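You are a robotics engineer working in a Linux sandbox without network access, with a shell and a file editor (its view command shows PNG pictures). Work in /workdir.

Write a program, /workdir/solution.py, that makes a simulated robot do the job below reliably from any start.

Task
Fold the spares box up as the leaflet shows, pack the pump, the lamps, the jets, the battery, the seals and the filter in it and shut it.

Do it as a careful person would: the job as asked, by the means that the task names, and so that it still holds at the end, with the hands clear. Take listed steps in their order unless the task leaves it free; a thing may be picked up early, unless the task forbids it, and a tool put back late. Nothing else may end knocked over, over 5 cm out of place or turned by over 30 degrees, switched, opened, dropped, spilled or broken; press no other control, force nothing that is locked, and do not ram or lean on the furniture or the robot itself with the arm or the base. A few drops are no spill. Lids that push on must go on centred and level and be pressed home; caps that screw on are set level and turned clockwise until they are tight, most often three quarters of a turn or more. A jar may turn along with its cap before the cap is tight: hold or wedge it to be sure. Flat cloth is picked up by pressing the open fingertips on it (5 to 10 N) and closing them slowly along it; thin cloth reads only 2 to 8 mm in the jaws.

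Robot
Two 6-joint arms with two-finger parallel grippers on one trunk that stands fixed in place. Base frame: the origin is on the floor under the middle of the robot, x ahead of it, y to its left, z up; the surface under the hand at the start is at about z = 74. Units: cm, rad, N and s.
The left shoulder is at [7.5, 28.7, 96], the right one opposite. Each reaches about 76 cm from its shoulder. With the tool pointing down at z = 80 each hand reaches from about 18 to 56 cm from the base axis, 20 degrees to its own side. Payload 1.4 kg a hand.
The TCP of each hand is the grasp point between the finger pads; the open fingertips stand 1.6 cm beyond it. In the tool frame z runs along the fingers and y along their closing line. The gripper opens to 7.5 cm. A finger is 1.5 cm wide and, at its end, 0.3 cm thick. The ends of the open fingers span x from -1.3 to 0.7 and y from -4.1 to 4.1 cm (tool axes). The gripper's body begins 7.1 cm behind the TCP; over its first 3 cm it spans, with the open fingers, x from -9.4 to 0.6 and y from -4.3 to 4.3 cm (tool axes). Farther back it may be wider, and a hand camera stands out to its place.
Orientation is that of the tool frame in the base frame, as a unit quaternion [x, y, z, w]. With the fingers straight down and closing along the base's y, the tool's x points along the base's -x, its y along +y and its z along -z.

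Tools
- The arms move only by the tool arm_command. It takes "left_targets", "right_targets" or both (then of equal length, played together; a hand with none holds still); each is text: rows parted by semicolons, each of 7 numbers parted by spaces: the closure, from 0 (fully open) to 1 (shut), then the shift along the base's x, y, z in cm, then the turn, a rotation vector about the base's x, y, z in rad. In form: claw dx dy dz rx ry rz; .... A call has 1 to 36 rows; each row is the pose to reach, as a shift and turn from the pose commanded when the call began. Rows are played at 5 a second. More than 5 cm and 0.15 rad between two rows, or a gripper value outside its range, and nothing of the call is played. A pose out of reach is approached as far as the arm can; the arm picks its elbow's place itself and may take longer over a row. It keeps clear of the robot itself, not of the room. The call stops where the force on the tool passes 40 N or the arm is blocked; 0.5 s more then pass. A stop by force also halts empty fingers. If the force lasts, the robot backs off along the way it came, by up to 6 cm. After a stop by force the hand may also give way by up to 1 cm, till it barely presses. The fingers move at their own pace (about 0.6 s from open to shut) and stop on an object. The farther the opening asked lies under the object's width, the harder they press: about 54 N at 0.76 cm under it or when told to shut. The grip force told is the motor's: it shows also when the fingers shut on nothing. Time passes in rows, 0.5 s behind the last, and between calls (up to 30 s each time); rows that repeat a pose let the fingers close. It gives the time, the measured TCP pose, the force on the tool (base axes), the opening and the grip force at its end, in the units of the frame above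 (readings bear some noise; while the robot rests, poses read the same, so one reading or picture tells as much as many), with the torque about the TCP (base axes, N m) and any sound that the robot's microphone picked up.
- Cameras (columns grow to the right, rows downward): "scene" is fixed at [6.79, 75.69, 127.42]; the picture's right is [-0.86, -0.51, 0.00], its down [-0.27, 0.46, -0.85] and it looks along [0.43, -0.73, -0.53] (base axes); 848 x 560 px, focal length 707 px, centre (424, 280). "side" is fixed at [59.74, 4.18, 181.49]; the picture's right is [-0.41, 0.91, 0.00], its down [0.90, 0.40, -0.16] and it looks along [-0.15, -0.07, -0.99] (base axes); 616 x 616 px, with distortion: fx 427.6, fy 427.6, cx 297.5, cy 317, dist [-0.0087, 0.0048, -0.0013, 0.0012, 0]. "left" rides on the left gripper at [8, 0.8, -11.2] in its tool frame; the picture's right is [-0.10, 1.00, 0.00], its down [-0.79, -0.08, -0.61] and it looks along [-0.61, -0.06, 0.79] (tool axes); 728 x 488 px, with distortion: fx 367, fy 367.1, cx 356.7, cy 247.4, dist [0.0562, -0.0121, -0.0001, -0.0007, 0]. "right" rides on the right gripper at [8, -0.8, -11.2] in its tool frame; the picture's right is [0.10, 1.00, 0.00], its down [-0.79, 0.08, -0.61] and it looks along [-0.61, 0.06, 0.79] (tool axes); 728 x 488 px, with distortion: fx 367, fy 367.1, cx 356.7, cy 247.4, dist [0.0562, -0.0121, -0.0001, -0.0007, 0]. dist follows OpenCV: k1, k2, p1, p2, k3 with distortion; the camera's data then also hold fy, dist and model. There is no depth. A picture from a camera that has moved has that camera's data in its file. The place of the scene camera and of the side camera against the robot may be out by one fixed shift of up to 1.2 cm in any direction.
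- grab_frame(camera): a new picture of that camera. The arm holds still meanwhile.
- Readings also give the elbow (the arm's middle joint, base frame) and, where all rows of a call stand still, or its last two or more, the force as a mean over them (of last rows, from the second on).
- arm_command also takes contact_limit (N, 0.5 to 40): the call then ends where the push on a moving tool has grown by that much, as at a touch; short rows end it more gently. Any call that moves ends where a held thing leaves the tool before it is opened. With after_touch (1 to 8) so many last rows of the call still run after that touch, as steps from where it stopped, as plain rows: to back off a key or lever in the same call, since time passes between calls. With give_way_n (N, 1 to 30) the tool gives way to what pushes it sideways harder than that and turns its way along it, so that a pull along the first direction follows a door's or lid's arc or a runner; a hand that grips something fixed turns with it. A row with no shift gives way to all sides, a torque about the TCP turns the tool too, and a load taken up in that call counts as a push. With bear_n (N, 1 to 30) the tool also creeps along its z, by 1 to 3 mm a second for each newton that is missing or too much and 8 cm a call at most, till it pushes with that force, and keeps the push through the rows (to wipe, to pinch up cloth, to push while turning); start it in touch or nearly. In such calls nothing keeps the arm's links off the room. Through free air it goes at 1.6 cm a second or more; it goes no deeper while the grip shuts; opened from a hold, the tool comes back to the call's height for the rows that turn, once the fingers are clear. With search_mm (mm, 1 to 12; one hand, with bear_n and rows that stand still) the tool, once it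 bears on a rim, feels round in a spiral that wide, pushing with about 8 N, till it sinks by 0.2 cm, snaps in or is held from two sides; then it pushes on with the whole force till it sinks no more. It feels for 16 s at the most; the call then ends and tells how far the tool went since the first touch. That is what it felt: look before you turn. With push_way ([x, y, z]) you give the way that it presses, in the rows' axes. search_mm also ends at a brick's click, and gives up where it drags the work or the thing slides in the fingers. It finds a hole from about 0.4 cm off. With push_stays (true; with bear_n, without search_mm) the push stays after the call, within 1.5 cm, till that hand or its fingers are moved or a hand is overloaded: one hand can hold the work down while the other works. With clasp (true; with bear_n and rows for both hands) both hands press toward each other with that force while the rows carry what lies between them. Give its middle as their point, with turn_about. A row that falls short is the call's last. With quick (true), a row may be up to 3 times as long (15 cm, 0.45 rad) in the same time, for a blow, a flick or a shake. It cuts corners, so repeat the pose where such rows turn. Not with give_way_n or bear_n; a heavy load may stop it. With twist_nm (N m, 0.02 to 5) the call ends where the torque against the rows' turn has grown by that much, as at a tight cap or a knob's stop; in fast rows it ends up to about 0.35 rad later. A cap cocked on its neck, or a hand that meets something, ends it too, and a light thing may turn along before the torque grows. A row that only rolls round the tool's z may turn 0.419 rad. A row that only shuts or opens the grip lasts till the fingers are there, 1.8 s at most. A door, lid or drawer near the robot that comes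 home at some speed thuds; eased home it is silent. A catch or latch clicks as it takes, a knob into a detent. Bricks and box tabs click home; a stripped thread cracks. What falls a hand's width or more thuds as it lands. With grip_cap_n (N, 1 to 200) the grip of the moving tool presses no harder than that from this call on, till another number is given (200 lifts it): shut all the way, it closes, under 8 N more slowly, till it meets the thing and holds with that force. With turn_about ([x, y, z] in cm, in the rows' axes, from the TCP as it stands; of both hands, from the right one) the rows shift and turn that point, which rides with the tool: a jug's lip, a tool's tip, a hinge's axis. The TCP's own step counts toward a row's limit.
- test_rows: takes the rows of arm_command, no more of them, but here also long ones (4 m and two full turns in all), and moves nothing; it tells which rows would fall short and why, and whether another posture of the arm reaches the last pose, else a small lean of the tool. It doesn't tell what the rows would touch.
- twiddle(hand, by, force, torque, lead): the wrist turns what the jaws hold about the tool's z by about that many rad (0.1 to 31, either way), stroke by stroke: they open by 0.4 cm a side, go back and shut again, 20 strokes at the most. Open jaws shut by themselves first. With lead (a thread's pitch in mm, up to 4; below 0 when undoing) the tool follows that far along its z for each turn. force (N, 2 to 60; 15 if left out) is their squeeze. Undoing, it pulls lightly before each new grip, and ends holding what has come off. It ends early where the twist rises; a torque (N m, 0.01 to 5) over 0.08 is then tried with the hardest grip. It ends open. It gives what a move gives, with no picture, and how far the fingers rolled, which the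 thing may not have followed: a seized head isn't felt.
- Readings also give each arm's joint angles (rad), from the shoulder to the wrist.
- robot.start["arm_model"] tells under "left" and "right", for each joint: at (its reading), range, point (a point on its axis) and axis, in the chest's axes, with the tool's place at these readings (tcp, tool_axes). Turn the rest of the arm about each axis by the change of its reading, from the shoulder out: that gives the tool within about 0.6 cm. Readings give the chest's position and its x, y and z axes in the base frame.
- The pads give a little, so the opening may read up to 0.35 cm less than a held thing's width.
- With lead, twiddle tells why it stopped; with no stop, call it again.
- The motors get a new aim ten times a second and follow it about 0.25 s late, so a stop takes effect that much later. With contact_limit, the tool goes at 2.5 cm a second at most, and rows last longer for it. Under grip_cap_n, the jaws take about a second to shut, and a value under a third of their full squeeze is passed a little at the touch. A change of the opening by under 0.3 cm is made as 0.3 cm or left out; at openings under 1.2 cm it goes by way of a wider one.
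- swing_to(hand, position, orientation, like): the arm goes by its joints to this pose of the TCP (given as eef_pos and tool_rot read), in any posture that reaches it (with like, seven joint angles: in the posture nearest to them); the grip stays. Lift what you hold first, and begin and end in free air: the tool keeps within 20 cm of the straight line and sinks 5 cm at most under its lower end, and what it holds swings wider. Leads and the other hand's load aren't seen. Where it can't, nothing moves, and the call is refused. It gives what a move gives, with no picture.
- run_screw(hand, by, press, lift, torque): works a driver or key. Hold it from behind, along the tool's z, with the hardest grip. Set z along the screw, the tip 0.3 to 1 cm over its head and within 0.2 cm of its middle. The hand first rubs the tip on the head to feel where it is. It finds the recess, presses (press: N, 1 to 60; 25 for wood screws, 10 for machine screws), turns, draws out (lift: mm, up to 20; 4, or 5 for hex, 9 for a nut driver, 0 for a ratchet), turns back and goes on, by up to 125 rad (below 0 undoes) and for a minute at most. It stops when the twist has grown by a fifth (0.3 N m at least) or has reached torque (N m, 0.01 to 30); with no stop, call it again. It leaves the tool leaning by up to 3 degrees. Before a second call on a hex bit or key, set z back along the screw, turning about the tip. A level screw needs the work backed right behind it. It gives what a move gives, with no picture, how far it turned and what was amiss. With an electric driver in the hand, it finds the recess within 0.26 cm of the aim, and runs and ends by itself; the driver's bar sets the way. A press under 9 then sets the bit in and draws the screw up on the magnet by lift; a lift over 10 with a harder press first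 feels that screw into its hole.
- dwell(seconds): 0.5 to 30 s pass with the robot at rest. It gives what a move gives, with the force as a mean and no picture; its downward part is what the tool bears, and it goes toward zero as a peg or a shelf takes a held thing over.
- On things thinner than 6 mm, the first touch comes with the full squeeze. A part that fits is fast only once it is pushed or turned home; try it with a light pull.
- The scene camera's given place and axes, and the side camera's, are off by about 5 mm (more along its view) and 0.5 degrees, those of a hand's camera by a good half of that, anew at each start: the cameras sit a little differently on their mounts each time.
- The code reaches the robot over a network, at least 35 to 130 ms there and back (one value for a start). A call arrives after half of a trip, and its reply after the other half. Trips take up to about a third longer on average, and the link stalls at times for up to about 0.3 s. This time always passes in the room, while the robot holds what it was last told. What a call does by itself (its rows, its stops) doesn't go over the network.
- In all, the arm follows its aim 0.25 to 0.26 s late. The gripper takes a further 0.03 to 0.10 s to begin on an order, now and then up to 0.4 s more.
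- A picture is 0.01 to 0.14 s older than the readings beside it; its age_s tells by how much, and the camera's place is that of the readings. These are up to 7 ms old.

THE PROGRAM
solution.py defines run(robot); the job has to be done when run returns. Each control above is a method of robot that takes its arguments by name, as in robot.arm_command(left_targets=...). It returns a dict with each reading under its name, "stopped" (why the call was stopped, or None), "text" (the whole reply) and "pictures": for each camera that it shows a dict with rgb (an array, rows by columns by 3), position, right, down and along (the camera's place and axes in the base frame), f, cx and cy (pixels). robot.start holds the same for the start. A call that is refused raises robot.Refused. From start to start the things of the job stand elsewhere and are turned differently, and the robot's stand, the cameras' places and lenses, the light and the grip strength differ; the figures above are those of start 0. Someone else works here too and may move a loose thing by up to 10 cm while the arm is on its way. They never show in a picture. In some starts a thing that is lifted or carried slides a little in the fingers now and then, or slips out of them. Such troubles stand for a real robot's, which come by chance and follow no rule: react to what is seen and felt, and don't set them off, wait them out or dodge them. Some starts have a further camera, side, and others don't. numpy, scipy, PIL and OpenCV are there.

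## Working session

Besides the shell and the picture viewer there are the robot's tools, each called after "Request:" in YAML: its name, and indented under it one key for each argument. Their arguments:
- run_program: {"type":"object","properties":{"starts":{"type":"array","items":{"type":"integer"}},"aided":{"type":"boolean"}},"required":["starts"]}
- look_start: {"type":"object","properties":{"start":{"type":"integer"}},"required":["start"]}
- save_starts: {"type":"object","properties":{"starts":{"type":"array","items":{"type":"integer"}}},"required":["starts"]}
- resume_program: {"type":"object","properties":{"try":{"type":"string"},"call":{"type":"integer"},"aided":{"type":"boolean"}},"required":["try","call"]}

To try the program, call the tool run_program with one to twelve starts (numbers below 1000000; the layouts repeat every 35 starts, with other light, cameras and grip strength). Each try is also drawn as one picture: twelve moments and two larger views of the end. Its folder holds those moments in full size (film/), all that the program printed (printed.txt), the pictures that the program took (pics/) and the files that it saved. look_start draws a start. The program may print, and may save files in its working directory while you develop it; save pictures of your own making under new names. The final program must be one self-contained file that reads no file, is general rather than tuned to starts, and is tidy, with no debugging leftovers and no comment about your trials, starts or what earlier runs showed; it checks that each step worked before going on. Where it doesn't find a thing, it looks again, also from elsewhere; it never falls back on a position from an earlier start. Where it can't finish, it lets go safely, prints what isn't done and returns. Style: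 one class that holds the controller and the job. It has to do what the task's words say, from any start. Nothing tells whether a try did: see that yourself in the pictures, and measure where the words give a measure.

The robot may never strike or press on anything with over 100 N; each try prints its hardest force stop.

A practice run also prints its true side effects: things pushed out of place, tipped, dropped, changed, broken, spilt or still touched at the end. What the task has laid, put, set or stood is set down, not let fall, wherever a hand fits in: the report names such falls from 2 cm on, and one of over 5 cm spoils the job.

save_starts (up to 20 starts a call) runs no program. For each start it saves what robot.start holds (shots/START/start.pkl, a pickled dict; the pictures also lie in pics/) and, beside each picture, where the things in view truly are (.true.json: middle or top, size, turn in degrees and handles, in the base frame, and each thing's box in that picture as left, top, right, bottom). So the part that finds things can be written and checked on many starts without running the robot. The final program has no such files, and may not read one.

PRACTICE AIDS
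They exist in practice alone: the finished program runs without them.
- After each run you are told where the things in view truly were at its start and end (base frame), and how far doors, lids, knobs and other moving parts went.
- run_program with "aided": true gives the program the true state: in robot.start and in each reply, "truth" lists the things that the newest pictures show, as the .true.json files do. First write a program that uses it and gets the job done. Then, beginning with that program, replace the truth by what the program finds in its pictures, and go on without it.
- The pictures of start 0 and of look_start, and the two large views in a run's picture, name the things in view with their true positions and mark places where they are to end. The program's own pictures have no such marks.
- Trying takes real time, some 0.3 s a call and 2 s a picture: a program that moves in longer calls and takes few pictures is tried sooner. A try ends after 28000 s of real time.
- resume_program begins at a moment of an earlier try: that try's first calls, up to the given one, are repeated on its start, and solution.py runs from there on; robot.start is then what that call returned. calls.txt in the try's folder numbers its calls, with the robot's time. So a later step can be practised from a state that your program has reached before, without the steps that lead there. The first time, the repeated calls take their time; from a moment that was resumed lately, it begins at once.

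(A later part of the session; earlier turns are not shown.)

```bash
cd /workdir && cat src/c_see.py
```

```text
    # ---------------------------------------------------------------- pictures

    @staticmethod
    def camera_pose(picture):
        axes = np.array([picture["right"], picture["down"], picture["along"]], float).T
        return pose(picture["position"], Rotation.from_matrix(axes).as_matrix())

    def view(self, camera, picture=None):
        """A new picture, with the camera's true pose and a mask of what the robot doesn't hide."""
        if picture is None:
            picture = self.robot.grab_frame(camera=camera)["pictures"][camera]
        rgb = np.asarray(picture["rgb"], np.float32)
        smooth = gaussian_filter(rgb, (0.7, 0.7, 0))
        view = {"camera": camera, "rgb": rgb, "fx": picture["f"], "fy": picture.get("fy", picture["f"]),
                "cx": picture["cx"], "cy": picture["cy"], "dist": picture.get("dist", np.zeros(5)),
                "warm": smooth[..., 0] - smooth[..., 2], "light": smooth.mean(2),
                "tint": np.log((smooth[..., 0] + 6) / (smooth[..., 2] + 6)), "told": self.camera_pose(picture)}
        if camera in HANDS:
            view["joints"] = self.solve(camera, view["told"] @ inverse(self.mount[camera]), self.joints(camera))[0]
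        self.place(view)
        view["clear"] = self.unhidden(view)
        return view

    def place(self, view):
        camera = view["camera"]
        if camera in HANDS:
            view["pose"] = self.real(camera, view["joints"]) @ self.mount[camera] @ self.lens_error[camera]
        else:
            view["pose"] = view["told"] @ self.lens_error[camera]

    def unhidden(self, view):
        lumps = [cuboid((-6, 16.6), (-41, 41), (84, 92))]
        for hand in HANDS:
            own = hand == view["camera"]
            joints = view["joints"] if own else self.joints(hand)
            parts = gripper_parts(self.reading[hand + "_width"])
            lumps += [apply(self.real(hand, joints), part) for part in (parts[:-1] if own else parts)]
            _, points, axes = self.forward(hand, joints)
            links = [*points[:5], points[4] + 6 * axes[4] * (1 if hand == "right" else -1)]
            ball = cuboid((-3, 3), (-3, 3), (-3, 3))
            lumps += [np.vstack([a + ball, b + ball]) for a, b in zip(links, links[1:]) if not own]
        hidden = np.zeros(view["light"].shape, np.uint8)
        for lump in lumps:
            points = (lump[:, None, None] + np.linspace(0, 1, 5)[:, None] * (lump[None] - lump[:, None])[:, :, None])
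            points = points.reshape(-1, 3)
            points = points[apply(inverse(view["pose"]), points)[:, 2] > 1.0]
            if len(points) > 2:
                pixels = np.clip(project(view, points), -3000, 3000).astype(np.int32)
                cv2.fillConvexPoly(hidden, cv2.convexHull(pixels), 1)
        hidden = cv2.dilate(hidden, np.ones((11, 11) if view["camera"] in HANDS else (5, 5)))
        return (hidden == 0).astype(np.float32)

    def fit_fingers(self, view):
        """Set a hand camera's place right by the outline of its open fingers."""
        hand = view["camera"]
        half = self.reading[hand + "_width"] / 2
        points, normals = [], []
        for s in (1, -1):
            for z in np.linspace(-4.9, 1.0, 24):
                thick = np.interp(z, (-5.3, -1.2, 0.0, 1.2), (2.45, 0.82, 0.56, 0.33))
                points.append((0.6, s * (half + thick), z))
                normals.append((0, s, 0.4 if z < -1.2 else 0.2))
            points += [(0.3, s * (half + 0.12), 1.58)] * 4
            normals += [(0.7, 0, 0.7)] * 4
        points, normals = np.array(points), np.array(normals)
        level = np.log(view["light"] + 10)

        def seen(step, places):
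            return project({**view, "pose": self.mount[hand] @ about(np.zeros(3), step)}, places)

        step, spread = np.zeros(6), np.array([0.2, 0.2, 0.2, 0.004, 0.004, 0.004])
        for reach in (24, 14, 7, 4):
            pixels = seen(step, points)
            outward = seen(step, points + 0.05 * normals) - pixels
            outward /= np.linalg.norm(outward, axis=1)[:, None]
            offsets = np.arange(-reach - 2, reach + 2.1, 0.5)
            line = pixels[:, None] + offsets[:, None] * outward[:, None]
            values = sample(view["light"], line)
            found, _ = peak(values[:, 4:] - values[:, :-4], offsets[2:-2])
            targets = pixels + found[:, None] * outward
            good = sample(level, targets + 3 * outward) - sample(level, targets - 3 * outward) > 0.4
            step = least_squares(lambda x: np.r_[((seen(x, points) - targets) * outward).sum(1)[good] / (reach / 4),
                                                 x / spread], step, loss="soft_l1", x_scale=spread).x
        self.lens_error[hand] = about(np.zeros(3), step)
        return good.sum()

    # ---------------------------------------------------------------- the box in pictures

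    def covered(self, frames, eye, points, margin):
        """For each point: whether card lies before it, and whether its ray meets card at all."""
        before, met = np.zeros(len(points), bool), np.zeros(len(points), bool)
        for name, frame in frames.items():
            back = inverse(frame)
            start, ends = apply(back, eye), apply(back, points)
            rise = ends[:, 2] - start[2]
            share = (CARD / 2 - start[2]) / np.where(abs(rise) < 1e-9, 1e-9, rise)
            hit = within(PANELS[name][3], start + share[:, None] * (ends - start), margin) & (share > 0)
            met |= hit
            before |= hit & ((1 - share) * np.linalg.norm(ends - start, axis=1) > 0.25)
        return before, met

    def outline(self, view, box, folds):
        """The edges of the box that this view should show."""
        frames = panel_frames(box, folds)
        stack = np.array(list(frames.values()))[EDGES[:, 0].astype(int)]
        eye = view["pose"][:3, 3]
        middle = np.einsum("nij,nj->ni", stack[:, :3], np.c_[EDGES[:, 1:3], np.tile((CARD / 2, 1), (len(EDGES), 1))])
        outward = np.einsum("nij,nj->ni", stack[:, :3, :2], EDGES[:, 3:5])
        rays = (eye - middle) / np.linalg.norm(eye - middle, axis=1)[:, None]
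        facing = (rays * stack[:, :3, 2]).sum(1)
        crease = EDGES[:, 5].astype(int)
        bend = np.where(crease >= 0, np.array([folds[name] for name in CREASES])[crease], 0.0)
        points = middle + (np.sign(facing) * CARD / 2)[:, None] * stack[:, :3, 2]
        points -= (np.sign(facing) * CARD / 2 * np.tan(np.radians(np.clip(bend, 0, 100) / 2)))[:, None] * outward
        pixels = project(view, points)
        along = project(view, points + 0.05 * np.cross(outward, stack[:, :3, 2])) - pixels
        normals = np.c_[along[:, 1], -along[:, 0]] / (np.linalg.norm(along, axis=1)[:, None] + 1e-9)
        normals *= np.sign((normals * (project(view, points + 0.05 * outward) - pixels)).sum(1))[:, None]
        keep = (abs(facing) > 0.13) & ((crease < 0) | (bend > 35)) & (sample(view["clear"], pixels) > 0.99)
        keep &= apply(inverse(view["pose"]), points)[:, 2] > 3
        keep[keep] = ~self.covered(frames, eye, points[keep], 0.1)[0]
        sideways = outward - (outward * rays).sum(1)[:, None] * rays
        beside = points + 0.55 * sideways / np.linalg.norm(sideways, axis=1)[:, None]
        free = ~self.covered(frames, eye, beside[keep], 0.0)[1] | (crease[keep] == -2)
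        return {"panel": EDGES[keep, 0].astype(int), "local": np.einsum("nji,nj->ni", stack[keep, :3, :3], points[keep] - stack[keep, :3, 3]),
                "pixels": pixels[keep], "normals": normals[keep], "free": free, "cut": crease[keep] < 0,
                "slot": crease[keep] == -2}

    def edge_strength(self, view, edges, reach):
        """How much each place along the edges' normals looks like the end of a card face."""
        offsets = np.arange(-reach - 3, reach + 3.1, 0.5)
        line = edges["pixels"][:, None] + offsets[:, None] * edges["normals"][:, None]
        warm, light, tint, clear = (sample(view[key], line) for key in ("warm", "light", "tint", "clear"))
        inner, outer = slice(4, -8), slice(8, -4)
        drop = (warm[:, inner] - warm[:, outer]) / (np.maximum(warm[:, :-12], 0) + 15)
        change = (light[:, inner] - light[:, outer]) / (light[:, :-12] + 15)
        shade = np.where(edges["cut"][:, None], np.maximum(change, -0.7 * change), abs(change))
        strength = np.where(edges["free"][:, None], drop, 2 * shade)
        strength *= (tint[:, :-12] > 0.22) & (clear[:, :-12] > 0.99) & (clear[:, 12:] > 0.99)
        return strength, offsets[6:-6]

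    def fit_box(self, views, box, folds, box_spread, fold_spread, view_spread, reaches=(24, 14, 8, 5, 3)):
        """Fit the box's pose, its creases and the views' poses to the edges in the pictures.

        The spreads tell how far each may be off. Returns the box, the folds, the information
        matrix of all unknowns and the share of the expected edges that were found."""
        size = 6 + len(CREASES)
        spread = np.r_[box_spread, np.radians([fold_spread.get(name, 1.0) for name in CREASES]),
                       np.concatenate([view_spread(view) for view in views])]
        carries = np.zeros((len(PANELS), len(CREASES)), bool)
        for index, name in enumerate(PANELS):
            while name != "floor":
                carries[index, CREASES.index(name)] = True
                name = PANELS[name][0]
        total, folds = np.zeros(len(spread)), dict(folds)
        for reach in reaches:
            found = []
            for view in views:
                edges = self.outline(view, box, folds)
                near = reach if view["camera"] in HANDS else max(2, round(reach / 3))
                strength, offsets = self.edge_strength(view, edges, near)
                offset, height = peak(np.minimum(strength, 0.6 + 0.1 * strength) * (1 - 0.3 * (offsets / near) ** 2), offsets)
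                edges["targets"] = edges["pixels"] + offset[:, None] * edges["normals"]
                edges["trust"] = np.where(edges["free"], 1.0 * (height > 0.2), 0.35 * (height > 0.13))
                edges["trust"] *= ~edges["slot"] | (reach <= 5)
                edges["scale"] = max(0.6, near / 5)
                found.append(edges)
            for _ in range(3):
                frames = panel_frames(box, folds)
                stack = np.array(list(frames.values()))
                pivots = np.array([apply(frames[name], (*PANELS[name][1], CARD / 2)) for name in CREASES])
                axes = np.array([frames[name][:3, :2] @ PANELS[name][2] for name in CREASES])
                normal, pull, hits, expected = np.diag(spread ** -2.0), total / spread ** 2, 0, 1
                for k, (view, edges) in enumerate(zip(views, found)):
                    frame = stack[edges["panel"]]
                    points = np.einsum("nij,nj->ni", frame[:, :3, :3], edges["local"]) + frame[:, :3, 3]
                    pixels = project(view, points)
                    miss = ((pixels - edges["targets"]) * edges["normals"]).sum(1)
                    grade = np.stack([((project(view, points + 0.01 * axis) - pixels) * edges["normals"]).sum(1) / 0.01
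                                      for axis in np.eye(3)], 1)
                    slope = np.zeros((len(points), len(spread)))
                    slope[:, :6] = np.c_[grade, np.cross(points - box[:3, 3], grade)]
                    slope[:, 6:size] = (np.cross(axes, points[:, None] - pivots) * grade[:, None]).sum(2) * carries[edges["panel"]]
                    slope[:, size + 6 * k:size + 6 * k + 6] = -np.c_[grade, np.cross(points - self.pivot(view), grade)]
                    weight = edges["trust"] / (1 + (miss / edges["scale"]) ** 2) / (2.5 * edges["scale"]) ** 2
                    normal += slope.T @ (slope * weight[:, None])
                    pull += slope.T @ (weight * miss)
                    hits += (edges["free"] & (edges["trust"] > 0) & (abs(miss) < 1.5)).sum()
                    expected += edges["free"].sum()
                step = -np.linalg.solve(normal, pull)
                total += step
                box = about(box[:3, 3], step[:6]) @ box
                folds = {name: folds[name] + np.degrees(step[6 + k]) for k, name in enumerate(CREASES)}
                for k, view in enumerate(views):
                    view["pose"] = about(self.pivot(view), step[size + 6 * k:size + 6 * k + 6]) @ view["pose"]
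        return {"box": box, "folds": folds, "information": normal, "share": hits / expected, "hits": hits}

    def pivot(self, view):
        """The point about which a view's pose is least sure to turn: a hand's TCP, or the camera."""
        if view["camera"] in HANDS:
            return (view["pose"] @ inverse(self.mount[view["camera"]]))[:3, 3]
        return view["pose"][:3, 3]

    # ---------------------------------------------------------------- finding the blank, calibration

    def top_view(self, view, key, grid):
        pixels = project(view, grid)
        seen = (sample(view["clear"], pixels) > 0.99) & (apply(inverse(view["pose"]), grid)[..., 2] > 1)
        return sample(view[key], pixels), seen

    def find_blank(self, views):
        """The flat blank's rough pose: its shape is slid and turned over the card-coloured places."""
        cell = 0.75
        xs, ys = np.arange(-15, 105, cell), np.arange(-75, 75, cell)
        grid = np.stack([*np.meshgrid(xs, ys, indexing="ij"), np.full((len(xs), len(ys)), TABLE + CARD)], -1)
        votes = np.zeros(grid.shape[:2], np.float32)
        for view in views:
            tint, seen = self.top_view(view, "tint", grid)
            votes += seen * np.clip((tint - 0.27) / 0.12, -1, 1) * (tint < 0.95)
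        span = np.arange(-49, 50) * cell
        local = np.stack([*np.meshgrid(span, span, indexing="ij"), np.zeros((99, 99))], -1)
        best = (-np.inf, None)
        for yaw in range(0, 360, 3):
            points = local @ rot("z", yaw)
            shape = np.any([within(panel[3], points, 0.2) for panel in PANELS.values()], 0).astype(np.float32)
            scores = cv2.matchTemplate(votes, shape, cv2.TM_CCORR)
            i, j = np.unravel_index(scores.argmax(), scores.shape)
            if scores[i, j] / shape.sum() > best[0]:
                best = (scores[i, j] / shape.sum(), pose((xs[i + 49], ys[j + 49], TABLE), rot("z", yaw)))
        return best[1] if best[0] > 0.35 else None

    def locate_view(self, view, box, spread):
        """A view's pose against the flat blank, with its information matrix."""
        view = dict(view)
        fit = self.fit_box([view], box, self.folds, np.full(6, 1e-5), dict.fromkeys(CREASES, 0.01),
                           lambda _: spread, reaches=(60, 45, 30, 20, 12, 7, 4, 3, 3))
        if fit["share"] < 0.55 or fit["hits"] < 50:
            return None
        return {**view, "in box": inverse(box) @ view["pose"], "information": fit["information"][-6:, -6:]}

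    def calibrate(self, sightings):
        """Find the arms' and the fixed cameras' errors, and the blank's pose, from views of the blank."""
        spread = np.r_[5, 5, 0.2, np.tile(np.r_[np.full(6, 0.03), 0.02, 0.02, 0.03], 2),
                       np.tile([0.9, 0.9, 0.9, 0.008, 0.008, 0.008], len(self.fixed))]
        first = self.box
        for hand in HANDS:
            self.drift[hand] = np.eye(4)
        roots = []
        for view in sightings:
            play = np.r_[np.full(3, 0.12), np.full(3, 0.004)] if view["camera"] in HANDS else np.full(6, 1e-4)
            roots.append(np.linalg.cholesky(np.linalg.inv(np.linalg.inv(view["information"]) + np.diag(play ** 2))).T)

        def residuals(x):
            self.box = about(first[:3, 3], np.r_[x[:2], 0, 0, 0, x[2]]) @ first
            for k, hand in enumerate(HANDS):
                self.arm_error[hand] = x[3 + 9 * k:12 + 9 * k]
            for k, camera in enumerate(self.fixed):
                self.lens_error[camera] = about(np.zeros(3), x[21 + 6 * k:27 + 6 * k])
            result = [x / spread]
            for view, root in zip(sightings, roots):
                self.place(view)
                measured = {**view, "pose": self.box @ view["in box"]}
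                result.append(root @ np.r_[self.pivot(measured) - self.pivot(view), gap(measured["pose"], view["pose"])[3:]])
            return np.concatenate(result)

        best = least_squares(residuals, np.zeros(len(spread)), x_scale=spread, loss="soft_l1", f_scale=2.0, max_nfev=12)
        return residuals(best.x)[len(spread):].reshape(-1, 6)
```

```bash
cd /workdir && cat src/d_fold.py src/z_dev.py tools/build.py
```

```text
    # ---------------------------------------------------------------- folding

    def hinge(self, name, along):
        """A crease's frame: x leads out over the flat panel, y along the crease, z off the parent."""
        parent, point, axis, _ = PANELS[name]
        axis, up = np.array([*axis, 0.0]), np.array([0, 0, 1.0])
        origin = np.array([*point, CARD / 2]) + along * abs(axis)
        return panel_frames(self.box, self.folds)[parent] @ pose(origin, np.c_[np.cross(up, axis), -axis, up])

    def hold(self, hand, spot, force):
        """Pin the blank to the table with the shut fingers."""
        point = apply(self.box, (*spot, CARD))
        target = pose(point, rot("z", self.bearing(hand, point)) @ rot("y", -25) @ DOWN, TIP + (0.6, 0, 0.1))
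        self.travel(hand, self.shifted(target, (0, 0, 1.5)), 0.97)
        self.move(hand, self.shifted(target, (0, 0, -0.4)), (target, (0, 0, -force)), step=1.2)

    def let_go(self, hand):
        self.move(hand, self.aim(hand), self.above(hand, self.aim(hand), 12))

    def choose_grip(self, hand, stance, first, last, lean_cost):
        """The grip across a crease with which the hand gets farthest from first toward last, and how far."""
        best = (-np.inf, None, None)
        for lean in (0, 12, 24, 35, 43):
            for flip in (1, -1):
                grip = rot("z", 90 * flip) @ rot("y", -lean) @ DOWN
                if last - lean_cost * lean > best[0] and self.reaches(hand, stance(grip, first)):
                    for angle in np.arange(last, max(first, best[0] + lean_cost * lean), -2):
                        if all(self.reaches(hand, stance(grip, a)) for a in (angle, (first + angle) / 2)):
                            best = (angle - lean_cost * lean, grip, angle)
                            break
        if best[1] is None:
            raise Unfinished(f"the {hand} hand can't reach the crease")
        return best[1:]

    def straddle(self, hinge, grip, foot, roll, width, press=0.0, lift=0.0):
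        """The pose and push of a hand whose inner fingertip stands on a flap's parent, foot from the crease."""
        inward = np.array([0, -np.sign(grip[0, 1]) * width / 2, 0])
        target = hinge @ pose((-foot, 0, CARD / 2), rot("y", -roll) @ grip, TIP + inward)
        arm, down = target[:3, :3] @ inward, -hinge[:3, 2]
        return target, np.r_[(press - lift) * down, np.cross(arm, (press + lift) * down)]

    def land(self, hand, target, force, width, clearance):
        """Set the fingertips down; tells how much higher than expected they meet the work."""
        self.travel(hand, self.shifted(target, (0, 0, clearance)), 1 - width / OPENING)
        self.move(hand, self.shifted(target, (0, 0, -0.5)), (target, force), step=1.2)
        return np.array([0, 0, np.clip(gap(self.real(hand), target)[2], -0.5, 0.5)])

    def pry(self, hand, hinge, edge):
        """Raise a low flap: squeeze it between its crease and its free edge, and roll the hand."""
        def at(*stance):
            return self.straddle(hinge, grip, 0, *stance)

        wide, span = edge[0] + 0.9, edge[0] - 0.25
        grip, roll = self.choose_grip(hand, lambda grip, a: self.straddle(hinge, grip, 0, a, span)[0], -3.3, 46, 0.6)
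        say('pry', roll, np.degrees(np.arccos(-grip[2,2])))
        self.land(hand, *at(-3.3, wide, 18, -6), wide, 2 + edge[2])
        self.move(hand, 1, at(-3.3, span, 18, -6), step=1, grip_cap_n=14)
        self.rest(0.6)
        self.tell(hand, 'bite')
        span = self.reading[hand + "_width"]
        if span > edge[0] - 1.2 and not self.move(hand, at(0, span, 22), at(5, span, 25, 3), at(roll, span, 23, 3), step=1):
            self.rest(2.5)
        self.tell(hand, 'rolled')
        self.move(hand, 1 - wide / OPENING, at(roll / 2, wide, 6), at(0, wide)[0], self.above(hand, at(0, wide)[0], 7))

    def crease(self, hand, hinge, edge, top):
        """Fold a half raised flap over to top: the inner fingertip stands on the parent while the fingers close."""
        def at(*stance):
            return self.straddle(hinge, grip, foot, *stance)

        foot = min(5.2, 6.9 - edge[0])
        span = foot + max(edge[0], 0.3)
        wide = min(OPENING, span + 1.2)
        grip, roll = self.choose_grip(hand, lambda grip, a: self.straddle(hinge, grip, foot, a, 5)[0], 0, 38, 0.6)
        self.land(hand, *at(0, wide, 12), wide, 1.5 + edge[2])
        last = foot * np.sin(np.radians(top)) / np.sin(np.radians(top - roll))
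        say('crease', roll, np.degrees(np.arccos(-grip[2,2])), foot, last)
        path = [1 - span / OPENING, at(0, span, 16)]
        for share in np.linspace(0, 1, 11)[1:]:
            width = span + share * (last - span)
            path += [1 - width / OPENING, at(roll * share ** 0.7, width, 16 - 3 * share, -6 * share)]
        self.move(hand, *path, step=1.0, grip_cap_n=200)
        self.rest(SETTING)
        self.tell(hand, 'top')
        self.move(hand, 1 - (foot + 1.2) / OPENING, at(roll / 2, foot + 1.2, 6), at(0, foot + 1.2)[0], self.above(hand, at(0, foot + 1.2)[0], 8))

    def rest(self, seconds):
        self.reading = self.robot.dwell(seconds=seconds)

    def gripping(self, hinge, grip, angle, reach):
        """The pose of a hand that pinches a flap from its free edge, the fingertips so far from the crease."""
        return hinge @ pose((0, 0, 0), rot("y", 90 - angle)) @ pose((0, 0, reach), grip, TIP)

    def bend(self, hand, hinge, angle, top, reach=2.5):
        """Pinch a raised flap, swing it over to top, and hold it there while the crease sets."""
        grip, top = self.choose_grip(hand, lambda grip, a: self.gripping(hinge, grip, a, reach), 90, top, 0.05)
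        say('bend', top, np.degrees(np.arccos(-grip[2,2])))
        upright = self.gripping(hinge, grip, 90, reach)
        astride = self.shifted(upright, hinge[:3, 0] * 3.3 * np.cos(np.radians(angle)))
        arc = [self.gripping(hinge, grip, a, reach) for a in np.linspace(90, top, 5)]
        self.travel(hand, self.above(hand, astride, 4.5), 0.2, astride)
        self.move(hand, 1, upright, 1, grip_cap_n=200)
        if 0.08 < self.reading[hand + "_width"] < 0.6:
            self.move(hand, *[(target, (0, 0, -3)) for target in arc[1:]])
            self.rest(SETTING)
            self.tell(hand, 'top'); say('   roll short', np.degrees(gap(arc[-1], self.real(hand))[3:] @ hinge[:3, :3]))
        self.move(hand, *arc[-2::-1], 0.3, upright, upright, self.above(hand, upright, 5.5))

    def raise_flap(self, hand, name, along, wanted, top):
        """Work a flap until it stands at the wanted angle by itself."""
        for _ in range(7):
            self.look(hand)
            angle, hinge = self.folds[name], self.hinge(name, along)
            if angle >= wanted:
                return
            if angle < 33:
                self.pry(hand, hinge, self.edge(name, hinge, along))
            else:
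                self.crease(hand, hinge, self.edge(name, hinge, along), top)
        raise Unfinished(f"the {name} doesn't stay up")

    def tilt(self, hand, top):
        """Pitch the box by a side, so that the table bends the flat front wall up."""
        crease = self.hinge("front", 0)
        swings = [crease @ pose((0, 0, 0), rot("y", a)) @ inverse(crease) for a in np.linspace(0, top, 5)]
        grips = [self.gripping(self.hinge(("side", side), -4), rot("z", 90 * flip) @ rot("y", -lean) @ DOWN, 90, 2.3)
                 for lean in (0, 12) for side in (-1, 1) for flip in (1, -1)]
        upright = next(grip for grip in grips if all(self.reaches(hand, swing @ grip) for swing in swings))
        arc = [swing @ upright for swing in swings]
        self.travel(hand, self.above(hand, upright, 4.5), 0.3, upright)
        self.move(hand, 1, grip_cap_n=200)
        self.move(hand, *[(target, (0, 0, -2)) for target in arc[1:]], step=2)
        self.rest(SETTING)
        self.move(hand, *arc[-2::-1], step=2)
        self.move(hand, 0.3, upright, upright, self.above(hand, upright, 5.5))

    def ear_grip(self, name, flip, angle):
        """The pose of a hand that pinches an ear from above."""
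        end, side = (-1 if name[0] == "front ear" else 1), name[1]
        swing = pose((side * 10.15, end * 7.83, 0), rot("z", end * side * angle))
        return self.box @ swing @ pose((0, end * (4.5 if flip * end < 0 else 3.8), 3.2), rot("z", 90 * flip) @ DOWN, TIP)

    def swing_ear(self, hand, name, top):
        """Pinch an ear and swing it toward top, as far as the wrist goes."""
        angle, plans = self.folds[name], []
        for flip in (1, -1):
            for first in angle + np.array([0, 15, 30]):
                angles = [a for a in np.linspace(first, top, 13)]
                fine = np.cumprod([self.reaches(hand, self.ear_grip(name, flip, a)) for a in angles])
                if fine[1]:
                    plans.append((angles[fine.sum() - 1] - 0.1 * first, flip, angles[:fine.sum()]))
        _, flip, angles = max(plans)
        say('ear plan', flip, angles[0], angles[-1])
        arc = [self.ear_grip(name, flip, a) for a in angles]
        side = panel_frames(self.box, self.folds)[name]
        astride = self.shifted(arc[0], (apply(side, (name[1] * 14.2, (-1 if name[0] == "front ear" else 1) * 11.8, 0.15)) - apply(arc[0], TIP)) * (1, 1, 0))
        self.travel(hand, self.above(hand, astride, 4), 0.3, astride)
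        self.move(hand, 1, arc[0], 1, grip_cap_n=200)
        self.tell(hand, 'pinch')
        self.move(hand, *arc[1:])
        self.rest(SETTING)
        self.tell(hand, 'top')
        back = [self.ear_grip(name, flip, a) for a in np.linspace(angles[-1], max(angles[0], SET * (angles[-1] - 8)), 5)]
        self.move(hand, *back[1:], 0.5, back[-1], back[-1], self.above(hand, back[-1], 5))

    def carry(self, hand, name, grip, goal):
        """Slide the box to goal by a wall that stands."""
        upright = self.gripping(self.hinge(name, -4), grip, 90, 2.3)
        self.travel(hand, self.above(hand, upright, 4.5), 0.3, upright)
        self.move(hand, 1, grip_cap_n=200)
        there = goal @ inverse(self.box) @ upright
        self.move(hand, there, step=2)
        self.move(hand, 0.3, there, there, self.above(hand, there, 5.5))
        self.box = goal

    def edge(self, name, hinge, along):
        """Where the middle of a flap's free edge is in a crease's frame."""
        _, point, axis, outline = PANELS[name]
        outward = np.array([-axis[1], axis[0]])
        length = ((np.array(outline) - point) @ outward).max()
        place = (*(point + length * outward + along * np.abs(axis)), CARD / 2)
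        return apply(inverse(hinge) @ panel_frames(self.box, self.folds)[name], place)

    def rolling(self, grip, front, bend, width, tilt, force, reach=3.7, slant=0.0):
        """The pose and push of a hand whose inner fingertip bears on the inner wall's outer face."""
        folds = {**self.folds, "front": front, "top": bend, "inner": bend}
        frame, hinge = panel_frames(self.box, folds)["inner"], self.hinge("front", 0)
        inward = np.array([0, -np.sign(grip[0, 1]) * (width / 2 + 0.15), 0])
        turn = hinge[:3, :3] @ rot("y", tilt) @ grip
        push = force * spin(np.radians(slant) * hinge[:3, 1]) @ frame[:3, 2]
        return (pose(apply(frame, (0, -14.15 - reach, -0.15)), turn, TIP + inward), np.r_[push, np.cross(turn @ inward, push)])

    def roll_front(self, hand):
        hinge = self.hinge("front", 0)
        grip = rot("z", 90) @ DOWN
        grip = grip if self.reaches(hand, hinge @ pose((9, 0, 3), grip, TIP)) else rot("z", -90) @ DOWN
        front, bend = self.folds["front"], (self.folds["top"] + self.folds["inner"]) / 2
        edge = self.edge("inner", hinge, 0)
        total = front + 2 * bend
        tilt = np.interp(total, (30, 90), (40, 22))
        under = hinge @ pose((edge[0] + 0.3, 0, max(0.5, edge[2] - 1.8)), rot("y", tilt) @ grip, TIP)
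        outside = self.shifted(under, 1.5 * hinge[:3, 0])
        self.travel(hand, self.above(hand, outside, 3), 0.98, outside, under)
        self.tell(hand, 'under!')
        path = []
        for share in np.linspace(0, 1, 7)[1:]:
            f, b = front + share * (75 - front), bend + share * max(0, 25 - bend)
            total = f + 2 * b
            path.append(self.rolling(grip, f, b, 0.1, np.interp(total, (30, 90), (40, 22)), 3.5, slant=-np.interp(total, (20, 70), (35, 0))))
        for e in path:
            self.move(hand, e, step=1.5); self.tell(hand, 'up!')
        path = []
        for share in np.linspace(0, 1, 5)[1:]:
            path += [1 - 6.5 * share / OPENING, self.rolling(grip, 75 + 15 * share, b + 5 * share, 6.5 * share, 22, 4)]
        self.move(hand, *path, step=1.5); self.tell(hand, 'open!')
        for bend in (40, 48, 56):
            self.move(hand, self.rolling(grip, 90, bend, 6.5, 22, 6), step=1.5); self.tell(hand, 'down!')
        self.ck('down')
        for bend, tilt in ((57, 20), (63, 17), (70, 12), (77, 8), (84, 3), (90, 0)):
            target = self.rolling(grip, 90, bend, 0, tilt, 0)[0]
            width = max(0.9, (8.3 + apply(inverse(self.box) @ target, TIP)[1] - 0.15) / np.cos(np.radians(tilt)))
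            target, push = self.rolling(grip, 90, bend, width, tilt, 6)
            self.move(hand, 1 - width / OPENING, (target, (0, 0, min(-2, push[2]))), step=1.5, grip_cap_n=30); self.tell(hand, 'close!')
        self.move(hand, 0.95, (target, (0, 0, -6)), 0.95); self.tell(hand, 'shut!')
        self.move(hand, 0.6, target, target, self.above(hand, target, 8))

# ======================================================================= development only
import pickle, base64, zlib, time, traceback
np.set_printoptions(precision=2, suppress=True, linewidth=200)
_dbg = open("dbg.txt", "w")
def say(*a):
    print(*[round(float(x), 2) if isinstance(x, (float, np.floating)) else x for x in a], file=_dbg, flush=True)

SHORT = {"right side": "S+", "left side": "S-", "right front ear": "F+", "left front ear": "F-", "right back ear": "B+",
         "left back ear": "B-", "front wall": "fr", "wall top": "top", "inner wall": "in", "back wall": "bk", "lid": "lid",
         "lid flap": "flap", "right lid wing": "W+", "left lid wing": "W-"}

KEYS = {"right side": ("side", 1), "left side": ("side", -1), "right front ear": ("front ear", 1), "left front ear": ("front ear", -1),
        "right back ear": ("back ear", 1), "left back ear": ("back ear", -1), "front wall": "front", "wall top": "top", "inner wall": "inner",
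        "back wall": "back", "lid": "lid", "lid flap": "flap", "right lid wing": ("wing", 1), "left lid wing": ("wing", -1)}

class Spy:
    def __init__(s, robot, n=0):
        s._r, s.n, s.start, s.Refused = robot, n, robot.start, robot.Refused
        s.truth = {t["name"]: t for t in robot.start.get("truth", [])}
        s.fresh = set(s.truth)
    def __getattr__(s, name):
        f = getattr(s._r, name)
        def call(**kw):
            s.n += 1
            try:
                r = f(**kw)
            except s.Refused as e:
                say("REFUSED", name, e); raise
            s.truth.update({t["name"]: t for t in r.get("truth", [])})
            s.fresh = {t["name"] for t in r.get("truth", [])}
            for l in r["text"].split("\n"):
                if any(w in l for w in ("sound", "click", "hear", "thud", "short")): say("   !", s.n, l[:200])
            if r.get("stopped") and "contact_limit" not in kw: say("   ! stopped", s.n, r["stopped"][:150])
            return r
        return call

class Dev(SparesBoxJob):
    def __init__(s, robot, state=None):
        if state is None:
            super().__init__(Spy(robot))
        else:
            d = pickle.loads(zlib.decompress(base64.b64decode(state)))
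            s.robot = Spy(robot, d.pop("_n")); s.push = {hand: np.zeros(6) for hand in HANDS}; s.__dict__.update(d)
        s.shots = []; s.stiff = []
        if "bias" not in s.__dict__: s.bias = s.box @ inverse(pose((34.9, 1.3, TABLE), rot("z", -9))) if state else np.eye(4)
    def ck(s, name):
        d = {k: v for k, v in s.__dict__.items() if k not in ("robot", "shots", "sightings", "stiff")}
        d["reading"] = {k: v for k, v in s.reading.items() if k not in ("pictures", "truth")}
        d["_n"] = s.robot.n
        pickle.dump(d, open(f"ck_{name}.pkl", "wb"))
        say("== checkpoint", name, "call", s.robot.n, "t", s.reading["t"])
    def angles(s):
        return " ".join(f"{SHORT[k[11:]]}{'' if k in s.robot.fresh else '?'}={t['now']:.0f}" for k, t in s.robot.truth.items() if "now" in t and abs(t["now"]) > 0.5)
    def tell(s, hand, tag="", point=TIP):
        if tag in ("top", "rolled") or tag.endswith("!"): s.pic(hand)
        back = inverse(s.box); at = apply(back @ s.real(hand), point); b = s.robot.truth.get("spares box")
        say(f"{s.robot.n} t={s.reading['t']}", tag, hand[0], "at", at, "lag", apply(back @ s.aim(hand), point) - at,
            "F", back[:3, :3] @ s.reading[hand + "_contact_force"], "w", s.reading[hand + "_width"], "g", s.reading[hand + "_grip_force"], "|", s.angles(), "|",
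            (b["centre"], b["yaw"], b["tilt"]) if b else "", "STOP" if s.reading.get("stopped") else "")
    def play(s, rows, **o):
        r = super().play(rows, **o)
        for h in HANDS:
            q = s.joints(h)
            s.stiff.append((h, s.solve(h, s.command[h], q)[0], q, s.reading[h + "_contact_force"], s.reading[h + "_moment"], s.forward(h, q), r))
        return r
    def pic(s, camera):
        return s.robot.grab_frame(camera=camera)
    def true_box(s):
        b = s.robot.truth["spares box"]
        return pose((*b["centre"][:2], TABLE), rot("z", b["yaw"]))
    def true_folds(s):
        return {KEYS[k[11:]]: t["now"] for k, t in s.robot.truth.items() if "now" in t}
    def sync(s, *cameras):
        for c in cameras:
            r = s.pic(c)
            s.shots.append({"camera": c, "picture": {**r["pictures"][c], "rgb": np.asarray(r["pictures"][c]["rgb"], np.uint8)}, "state": s.state(), "truth": dict(s.robot.truth), "fresh": set(s.robot.fresh)})
        s.box = s.bias @ s.true_box(); s.folds.update(s.true_folds())
    def look(s, hand):
        s.take_stock(hand); s.sync(hand); s.tell(hand, 'look')
    def state(s):
        d = {k: v for k, v in s.__dict__.items() if k not in ("robot", "shots", "sightings", "stiff")}
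        d["reading"] = {k: v for k, v in s.reading.items() if k not in ("pictures", "truth")}
        return pickle.loads(pickle.dumps(d))
"""build.py [exp.py [ck.pkl]] : no args -> the final program"""
import sys,glob,base64,zlib,pickle
parts=sorted(glob.glob('src/[a-h]_*.py'))
txt=''.join(open(f).read() for f in parts)
if len(sys.argv)>1:
    txt+=open('src/z_dev.py').read()
    st=None
    if len(sys.argv)>2:
        raw=open(sys.argv[2],'rb').read();st=base64.b64encode(zlib.compress(raw)).decode();print('resume at call',pickle.loads(raw)['_n'])
    txt+='\nSTATE = %r\n'%st+open(sys.argv[1]).read()
    txt+='''
def run(robot):
    s = Exp(robot, STATE)
    try:
        s.exp()
    except Exception:
        say(traceback.format_exc()); print(traceback.format_exc()[-150:])
    s.ck('end')
    pickle.dump(s.stiff, open('stiff.pkl', 'wb'))
    if s.shots: pickle.dump(s.shots, open("shots.pkl", "wb"))
'''
else:
    txt+='\n\ndef run(robot):\n    SparesBoxJob(robot).run()\n'
open('solution.py','w').write(txt);compile(txt,'solution.py','exec');print(len(txt.split('\n')),'lines')
```

```bash
cd /workdir && for f in x1 x14 x13 x15 x16 x17 x24 x26; do echo "=== $f"; cat exp/$f.py; done; cat tools/off.py tools/log.sh tools/lg.sh
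```

```text
=== x1
class Exp(Dev):
    def exp(s):
        start=s.robot.start
        V=[s.view(c,start['pictures'][c]) for c in start['pictures']]
        s.box=s.find_blank(V);say(s.box[:3,3],heading(s.box))
        S=[]
        def add(v,spread=np.array([1.5,1.5,1.5,.06,.06,.06])):
            a=s.locate_view(v,s.box,spread)
            say(v['camera'],a is not None)
            if a:S.append(a)
        for v in V: add(v)
        c=s.box[:3,3].copy()
        for h,m in (('right',1),('left',-1)):
            o='left' if h=='right' else 'right'
            s.move(o,pose((30,m*38,96),DOWN))
            for p,R in [((0,-8,18),DOWN),((0,-8,12),rot('z',m*40)@DOWN),((2,-2,9),rot('z',m*90)@DOWN),((8,-5,8),rot('z',m*80)@rot('y',-25)@DOWN),((-3,-3,9),rot('z',m*50)@rot('y',-25)@DOWN),((0,-18,8),rot('z',m*90)@DOWN),((-2,-5,9),DOWN)]:
                T=pose(c+np.array(p)*(1,m,1),R)
                if not s.reaches(h,T): say('skip',p);continue
                s.move(h,T);v=s.view(h);s.shots.append((v['rgb'].astype(np.uint8),{k:x for k,x in v.items() if k not in('rgb','warm','light','tint','clear')},{k:x for k,x in s.reading.items() if k!='pictures'}));add(v)
            say(s.calibrate(S).std(1))
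        s.move('left',pose((30,30,92),DOWN))
        say(s.box[:3,3],heading(s.box),{h:np.degrees(s.arm_error[h]) for h in HANDS})
        s.ck('cal')
        B=s.box
        RL=rot('z',-70)@rot('y',-30)@DOWN
        s.move('left',1,B@pose((-2,8,12),RL,TIP),B@pose((0,5,2),RL,TIP));s.tell('left')
        s.move('left',B@pose((0,5,-1),RL,TIP),step=0.5,contact_limit=3);s.tell('left','touch')
        s.move('left',s.shifted(s.aim('left'),(0,0,-2)),step=0.5);s.tell('left','press')
        s.ck('held')
        h='right';Y=-4
        RR=rot('y',8)@rot('z',90)@rot('y',-25)@DOWN
        pt=(0,-3.75,1.5)
        P=lambda *p:B@pose(p,RR,pt)
        s.move(h,P(14,Y-8,12),P(16.8,Y,3));s.tell(h,'',pt);s.pic(h);s.pic('scene')
        s.move(h,P(16.8,Y,-1),step=0.5,contact_limit=2);s.tell(h,'touch',pt)
        z=apply(inverse(B)@s.real(h),pt)[2]-0.2
        for x in [16,15.5,15,14.5,14]:
            s.move(h,P(x,Y,z),step=0.3);s.tell(h,'in',pt)
        s.pic(h)
        for a in [5,10,15,20,30,45,60,75,90,100,110,120]:
            r=4.0;t=np.radians(a)
            s.move(h,P(10.15+r*np.cos(t),Y,z+r*np.sin(t)*1.1),step=0.3);s.tell(h,'a%d'%a,pt)
            if a in(20,90,120): s.pic(h);s.tell(h,'pic',pt)
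        s.move(h,P(13,Y,4),P(14,Y,9),step=1);s.tell(h,'off',pt);s.pic(h);s.pic('scene');s.tell(h,'',pt)
        s.reading=s.robot.dwell(seconds=10);s.pic(h);s.tell(h,'',pt)
=== x14
class Exp(Dev):
    def exp(s):
        h='right';s.look(h)
        for side in (1,-1):
            s.raise_flap(h,('side',side),-4,84.5,152)
            s.ck('side%d'%side)
            s.hold('left',(0,18),12)
            N=('front ear',side)
            s.swing_ear(h,N,152);s.look(h)
            s.let_go('left');s.move('left',pose((28,44,96),DOWN))
            if side>0:
                s.carry(h,('side',1),rot('z',90)@DOWN,pose((38.5,-1,74),rot("z",-4)))
        s.ck('ear2')
        s.tilt(h,36);s.look(h)
        s.ck('tilted')
=== x13
class Exp(Dev):
    def roll_front(self, hand):
        hinge = self.hinge("front", 0)
        grip = rot("z", 90) @ DOWN
        grip = grip if self.reaches(hand, hinge @ pose((9, 0, 3), grip, TIP)) else rot("z", -90) @ DOWN
        front, bend = self.folds["front"], (self.folds["top"] + self.folds["inner"]) / 2
        edge = self.edge("inner", hinge, 0)
        total = front + 2 * bend
        tilt = np.interp(total, (30, 90), (40, 22))
        under = hinge @ pose((edge[0] - 0.3, 0, max(0.5, edge[2] - 2.0)), rot("y", tilt) @ grip, TIP)
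        outside = self.shifted(under, 2 * hinge[:3, 0])
        self.travel(hand, self.above(hand, outside, 3), 0.98, outside, height=14)
        self.hold('left',(-3,5),18);self.tell('left','held')
        self.move(hand, 0.98, under, grip_cap_n=200)
        self.tell(hand, 'under!')
        self.ck('under')
        path = []
        for share in np.linspace(0, 1, 7)[1:]:
            f, b = front + share * (75 - front), bend + share * max(0, 25 - bend)
            total = f + 2 * b
            path.append(self.rolling(grip, f, b, 0.1, np.interp(total, (30, 90), (40, 22)), 2.5, slant=-np.interp(total, (20, 70), (35, 0))))
        for e in path:
            self.move(hand, e, step=1.5); self.tell(hand, 'up!')
        path = []
        for share in np.linspace(0, 1, 5)[1:]:
            path += [1 - 6.5 * share / OPENING, self.rolling(grip, 75 + 15 * share, b + 5 * share, 6.5 * share, 22, 3)]
        self.move(hand, *path, step=1.5); self.tell(hand, 'open!')
        for bend in (40, 48, 56):
            self.move(hand, self.rolling(grip, 90, bend, 6.5, 22, 4), step=1.5); self.tell(hand, 'down!')
        self.ck('down')
        for bend, tilt in ((57, 20), (63, 17), (70, 12), (77, 8), (84, 3), (90, 0)):
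            target = self.rolling(grip, 90, bend, 0, tilt, 0)[0]
            width = max(0.9, (8.3 + apply(inverse(self.box) @ target, TIP)[1] - 0.15) / np.cos(np.radians(tilt)))
            target, push = self.rolling(grip, 90, bend, width, tilt, 5)
            self.move(hand, 1 - width / OPENING, (target, (0, 0, min(-2, push[2]))), step=1.5, grip_cap_n=30); self.tell(hand, 'close!')
        self.move(hand, 0.95, (target, (0, 0, -6)), 0.95); self.tell(hand, 'shut!')
        self.move(hand, 0.6, target, target, self.above(hand, target, 8))
    def exp(s):
        h='right'
        s.move('left',pose((30,30,92),DOWN))
        s.roll_front(h);s.sync(h);s.tell(h,'free')
        s.let_go('left');s.sync('scene');s.ck('front')
=== x15
class Exp(Dev):
    def exp(s):
        h='right';self=s;hand=h
        grip = rot("z", 90) @ DOWN
        hinge = self.hinge("front", 0)
        grip = grip if self.reaches(hand, hinge @ pose((9, 0, 3), grip, TIP)) else rot("z", -90) @ DOWN
        def at(width,y,z,tilt,F=0):
            out=np.array([0, -np.sign(grip[0, 1]) * width / 2, 0])
            T=pose(apply(self.box,(0,y,z)),hinge[:3,:3]@rot('y',tilt)@grip,TIP+out)
            return [1-width/OPENING,(T,(0,0,-F))]
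        for w,y,z,t,F in ((5.3,-3.7,4.8,15,9),(5.0,-3.8,3.8,8,11),(4.5,-4.1,2.8,3,11),(4.0,-4.5,1.8,0,9),(3.9,-4.6,1.0,0,5),(3.9,-4.6,1.0,0,0)):
            s.move(h,*at(w,y,z,t,F),step=1.5,grip_cap_n=200);s.tell(h,'w%.1f!'%w)
        s.ck('low')
        for w in (3,2.2,1.6,1.0,0.3):
            s.move(h,*at(w,-8.3+w/2+max(w,1)/2,1.0,0,0),step=1.5);s.tell(h,'w%.1f!'%w)
        s.ck('pinched')
        s.move(h,*at(0.3,-7.65,0.3,0,15),step=1.5,grip_cap_n=9);s.tell(h,'press!')
        s.move(h,0.7);s.tell(h,'open!')
        s.move(h,s.above(h,s.aim(h),8));s.look(h)
=== x16
class Exp(Dev):
    def exp(s):
        h='right';s.look(h)
        R=s.box[:3,:3]@rot('z',0)@DOWN
        for x in (0,):
            T=pose(apply(s.box,(x,-7.7,5.7)),R,TIP)
            s.travel(h,s.shifted(T,(0,0,2)),0.97)
            s.move(h,T,step=1);s.tell(h,'on!')
            for F in (4,8,12,18):
                s.move(h,(T,(0,0,-F)),step=1);s.tell(h,'F%d!'%F);say(s.reading['text'][-300:] if F==18 else '')
            s.rest(4)
            s.move(h,T,s.shifted(T,(0,0,6)));s.look(h)
        s.let_go('left');s.sync('scene')
=== x17
class Exp(Dev):
    def exp(s):
        h='right';s.look(h);s.take_stock('left');say([k for k in s.reading][19:])
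        s.move('left',pose((28,44,96),DOWN))
        up=s.box@pose((0,-7.8,3.0),DOWN@rot('z',0),TIP)
        s.travel(h,s.above(h,up,4.5),0.4,up);s.move(h,1,grip_cap_n=30)
        goal=pose((36.5,2,74),rot('z',-5));there=goal@inverse(s.box)@up
        s.move(h,there,step=2);s.move(h,0.4,there,there,s.above(h,there,5.5));s.look(h)
        for side in (1,-1):
            T=s.box@pose((-7.5*side,-8.0,5.62),rot('z',75)@rot('y',-25)@DOWN,TIP+(0.6,0,0.1))
            s.travel(h,s.shifted(T,(0,0,1.5)),0.97,height=9)
            s.move(h,s.shifted(T,(0,0,-.3)),(T,(0,0,-14)),step=1.2);s.tell(h,'hold')
            s.swing_ear('left',('back ear',side),154);s.look('left')
            s.move('left',pose((32,26,92),DOWN))
            s.move(h,T,s.shifted(T,(0,0,3)))
        s.move(h,pose((28,-30,94),DOWN))
        s.ck('ears')
        h='left'
        for side in (1,-1):
            s.raise_flap(h,('wing',side),22.5,86,160);s.ck('wing%d'%side)
        s.raise_flap(h,'flap',0,80,160);s.ck('flap')
=== x24
class Exp(Dev):
    def nudging(s,back,lid,force=2.0):
        frame=panel_frames(s.box,{**s.folds,'back':back,'lid':lid})['lid']
        total=back+lid;lean=np.interp(total,(40,120),(45,58))
        up=s.box[:3,:3]@rot('x',max(lean,total))[:,1]
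        R=s.box[:3,:3]@rot('x',lean-90)@rot('z',90)@DOWN
        return pose(apply(frame,(0,28.85,0))-2.5*up,R,TIP+(0.65,0,0)),force*frame[:3,2]
    def exp(s):
        h='left';s.take_stock(h);s.take_stock('right');s.move(h,pose((36,36,98),DOWN))
        up=s.box@pose((0,-7.8,3.2),DOWN,TIP)
        s.travel('right',s.above('right',up,4.5),0.5,up);s.move('right',1,grip_cap_n=40)
        goal=pose((39,6,74),rot('z',-5));there=goal@inverse(s.box)@up
        s.move('right',there,step=2);s.move('right',0.5,there,there,s.above('right',there,5.5));s.look('right')
        T=s.box@pose((0,-7.9,5.62),rot('x',32)@DOWN,TIP+(0,-0.3,0.1))
        s.travel('right',s.shifted(T,(0,0,1.0)),0.97,height=9);s.settle('right',s.shifted(T,(0,0,1.0)))
        s.move('right',s.shifted(T,(0,0,-.3)),(T,s.box[:3,:3]@(0,2,-14)),step=1.2);s.tell('right','hold!')
        b,l=21,0
        T=s.nudging(b,l)[0];out=s.shifted(T,s.box[:3,:3]@(0,3.5,-0.5))
        s.travel(h,s.above(h,out,9),0.3,out,height=18);s.move(h,T,step=1.5);s.tell(h,'under!')
        for k,(b,l) in enumerate(((30,6),(45,10),(60,10),(75,10),(88,10),(90,22))):
            s.move(h,s.nudging(b,l),step=2.5);s.pic('scene');s.tell(h,'b%d'%b)
        s.ck('half')
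        for k,(b,l) in enumerate(((90,35),(90,50),(90,62),(90,72),(90,80),(90,86),(90,90))):
            s.move(h,s.nudging(b,l,2.5),step=2.5);s.pic('scene');s.tell(h,'l%d!'%l)
            if l==80: s.move('right',s.aim('right'),s.shifted(s.aim('right'),(0,-8,6)));s.ck('near')
        s.move(h,s.nudging(90,90,10));s.rest(5);s.pic('scene');s.tell(h,'top')
        s.move(h,s.nudging(90,90)[0],s.shifted(s.nudging(90,90)[0],(0,0,8)),step=1.5);s.pic('scene');s.look(h);s.rest(10);s.pic('scene');s.look(h)
=== x26
class Exp(Dev):
    def winged(s,back,lid,lean,force=0):
        frames=panel_frames(s.box,{**s.folds,'back':back,'lid':lid})
        return pose(apply(frames['wing',-1],(-12.2,20.0,0.15)),s.box[:3,:3]@rot('x',lean-90)@rot('z',-90)@DOWN,TIP),force*frames['lid'][:3,2]
    def exp(s):
        h='left'
        s.raise_flap(h,'flap',0,33,0)
        hinge=s.hinge('flap',0)
        s.bend(h,hinge,s.folds['flap'],97);s.look(h);s.ck('flap')
        s.move(h,pose((34,34,96),DOWN))
        up=s.box@pose((0,-7.8,3.2),DOWN,TIP)
        s.travel('right',s.above('right',up,4.5),0.5,up);s.move('right',1,grip_cap_n=40)
        goal=pose((39,6,74),rot('z',-5));there=goal@inverse(s.box)@up
        s.move('right',there,step=2);s.move('right',0.5,there,there,s.above('right',there,5.5));s.look('right')
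        T=s.box@pose((4.5,-2,CARD),rot('z',90)@rot('y',-32)@DOWN,TIP+(0.6,0,0.1))
        s.travel('right',s.shifted(T,(0,0,1.5)),0.97)
        s.move('right',s.shifted(T,(0,0,-.4)),(T,(0,0,-17)),step=1.2);s.tell('right','held')
        arc=[s.winged(92*k,3*min(1,5*k),43+75*k,3.5*(k>0)) for k in np.linspace(0,1,9)]
        say([s.reaches(h,a[0]) for a in arc])
        s.travel(h,s.above(h,arc[0][0],5),0.5,arc[0]);s.move(h,1,grip_cap_n=20);s.rest(.6);s.tell(h,'pinch!')
        for k in (4,6,7,8):
            s.move(h,*(arc[1:5] if k==4 else arc[k-1:k+1]),step=2.5);s.pic('scene');s.tell(h,'up')
        s.rest(5);s.sync('scene');s.tell(h,'top')
        s.move(h,arc[7],arc[6],arc[5][0],arc[4][0],step=2.5);T=arc[4][0]
        s.move(h,0.5,T,T,T@pose((0,0,-6)),step=2.5);s.look(h);s.sync('scene');s.tell(h)
        s.move(h,pose((30,36,100),DOWN))
        s.let_go('right');s.sync('scene','right');s.tell(h);s.ck('back')
"""offline access to the library"""
import glob,pickle,numpy as np
np.set_printoptions(precision=2,suppress=True,linewidth=200)
exec(''.join(open(f).read() for f in sorted(glob.glob('/workdir/src/[a-h]_*.py'))))
class Fake:
    def __init__(s,n): s.start=pickle.load(open(f'/workdir/shots/{n}/start.pkl','rb'))
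def job(n=10): return SparesBoxJob(Fake(n))
#!/bin/bash
R=$(ls -d runs/*|tail -1); [ -n "$1" ] && R=$(ls -d runs/$1*)
echo $R; grep -v "^ *[~^]*$" $R/dbg.txt | sed -E 's/[A-Za-z+-]+\?=-?[0-9]+ ?//g; s/ +/ /g' | cut -c1-${2:-170}; date
#!/bin/bash
# short log: no lag, and no angles of the names given in $2 (regex)
tools/log.sh "$1" 400 | sed -E "s/lag \[[^]]*\] //; s/ (${2:-none})=-?[0-9]+//g" | cut -c1-${3:-150}
```

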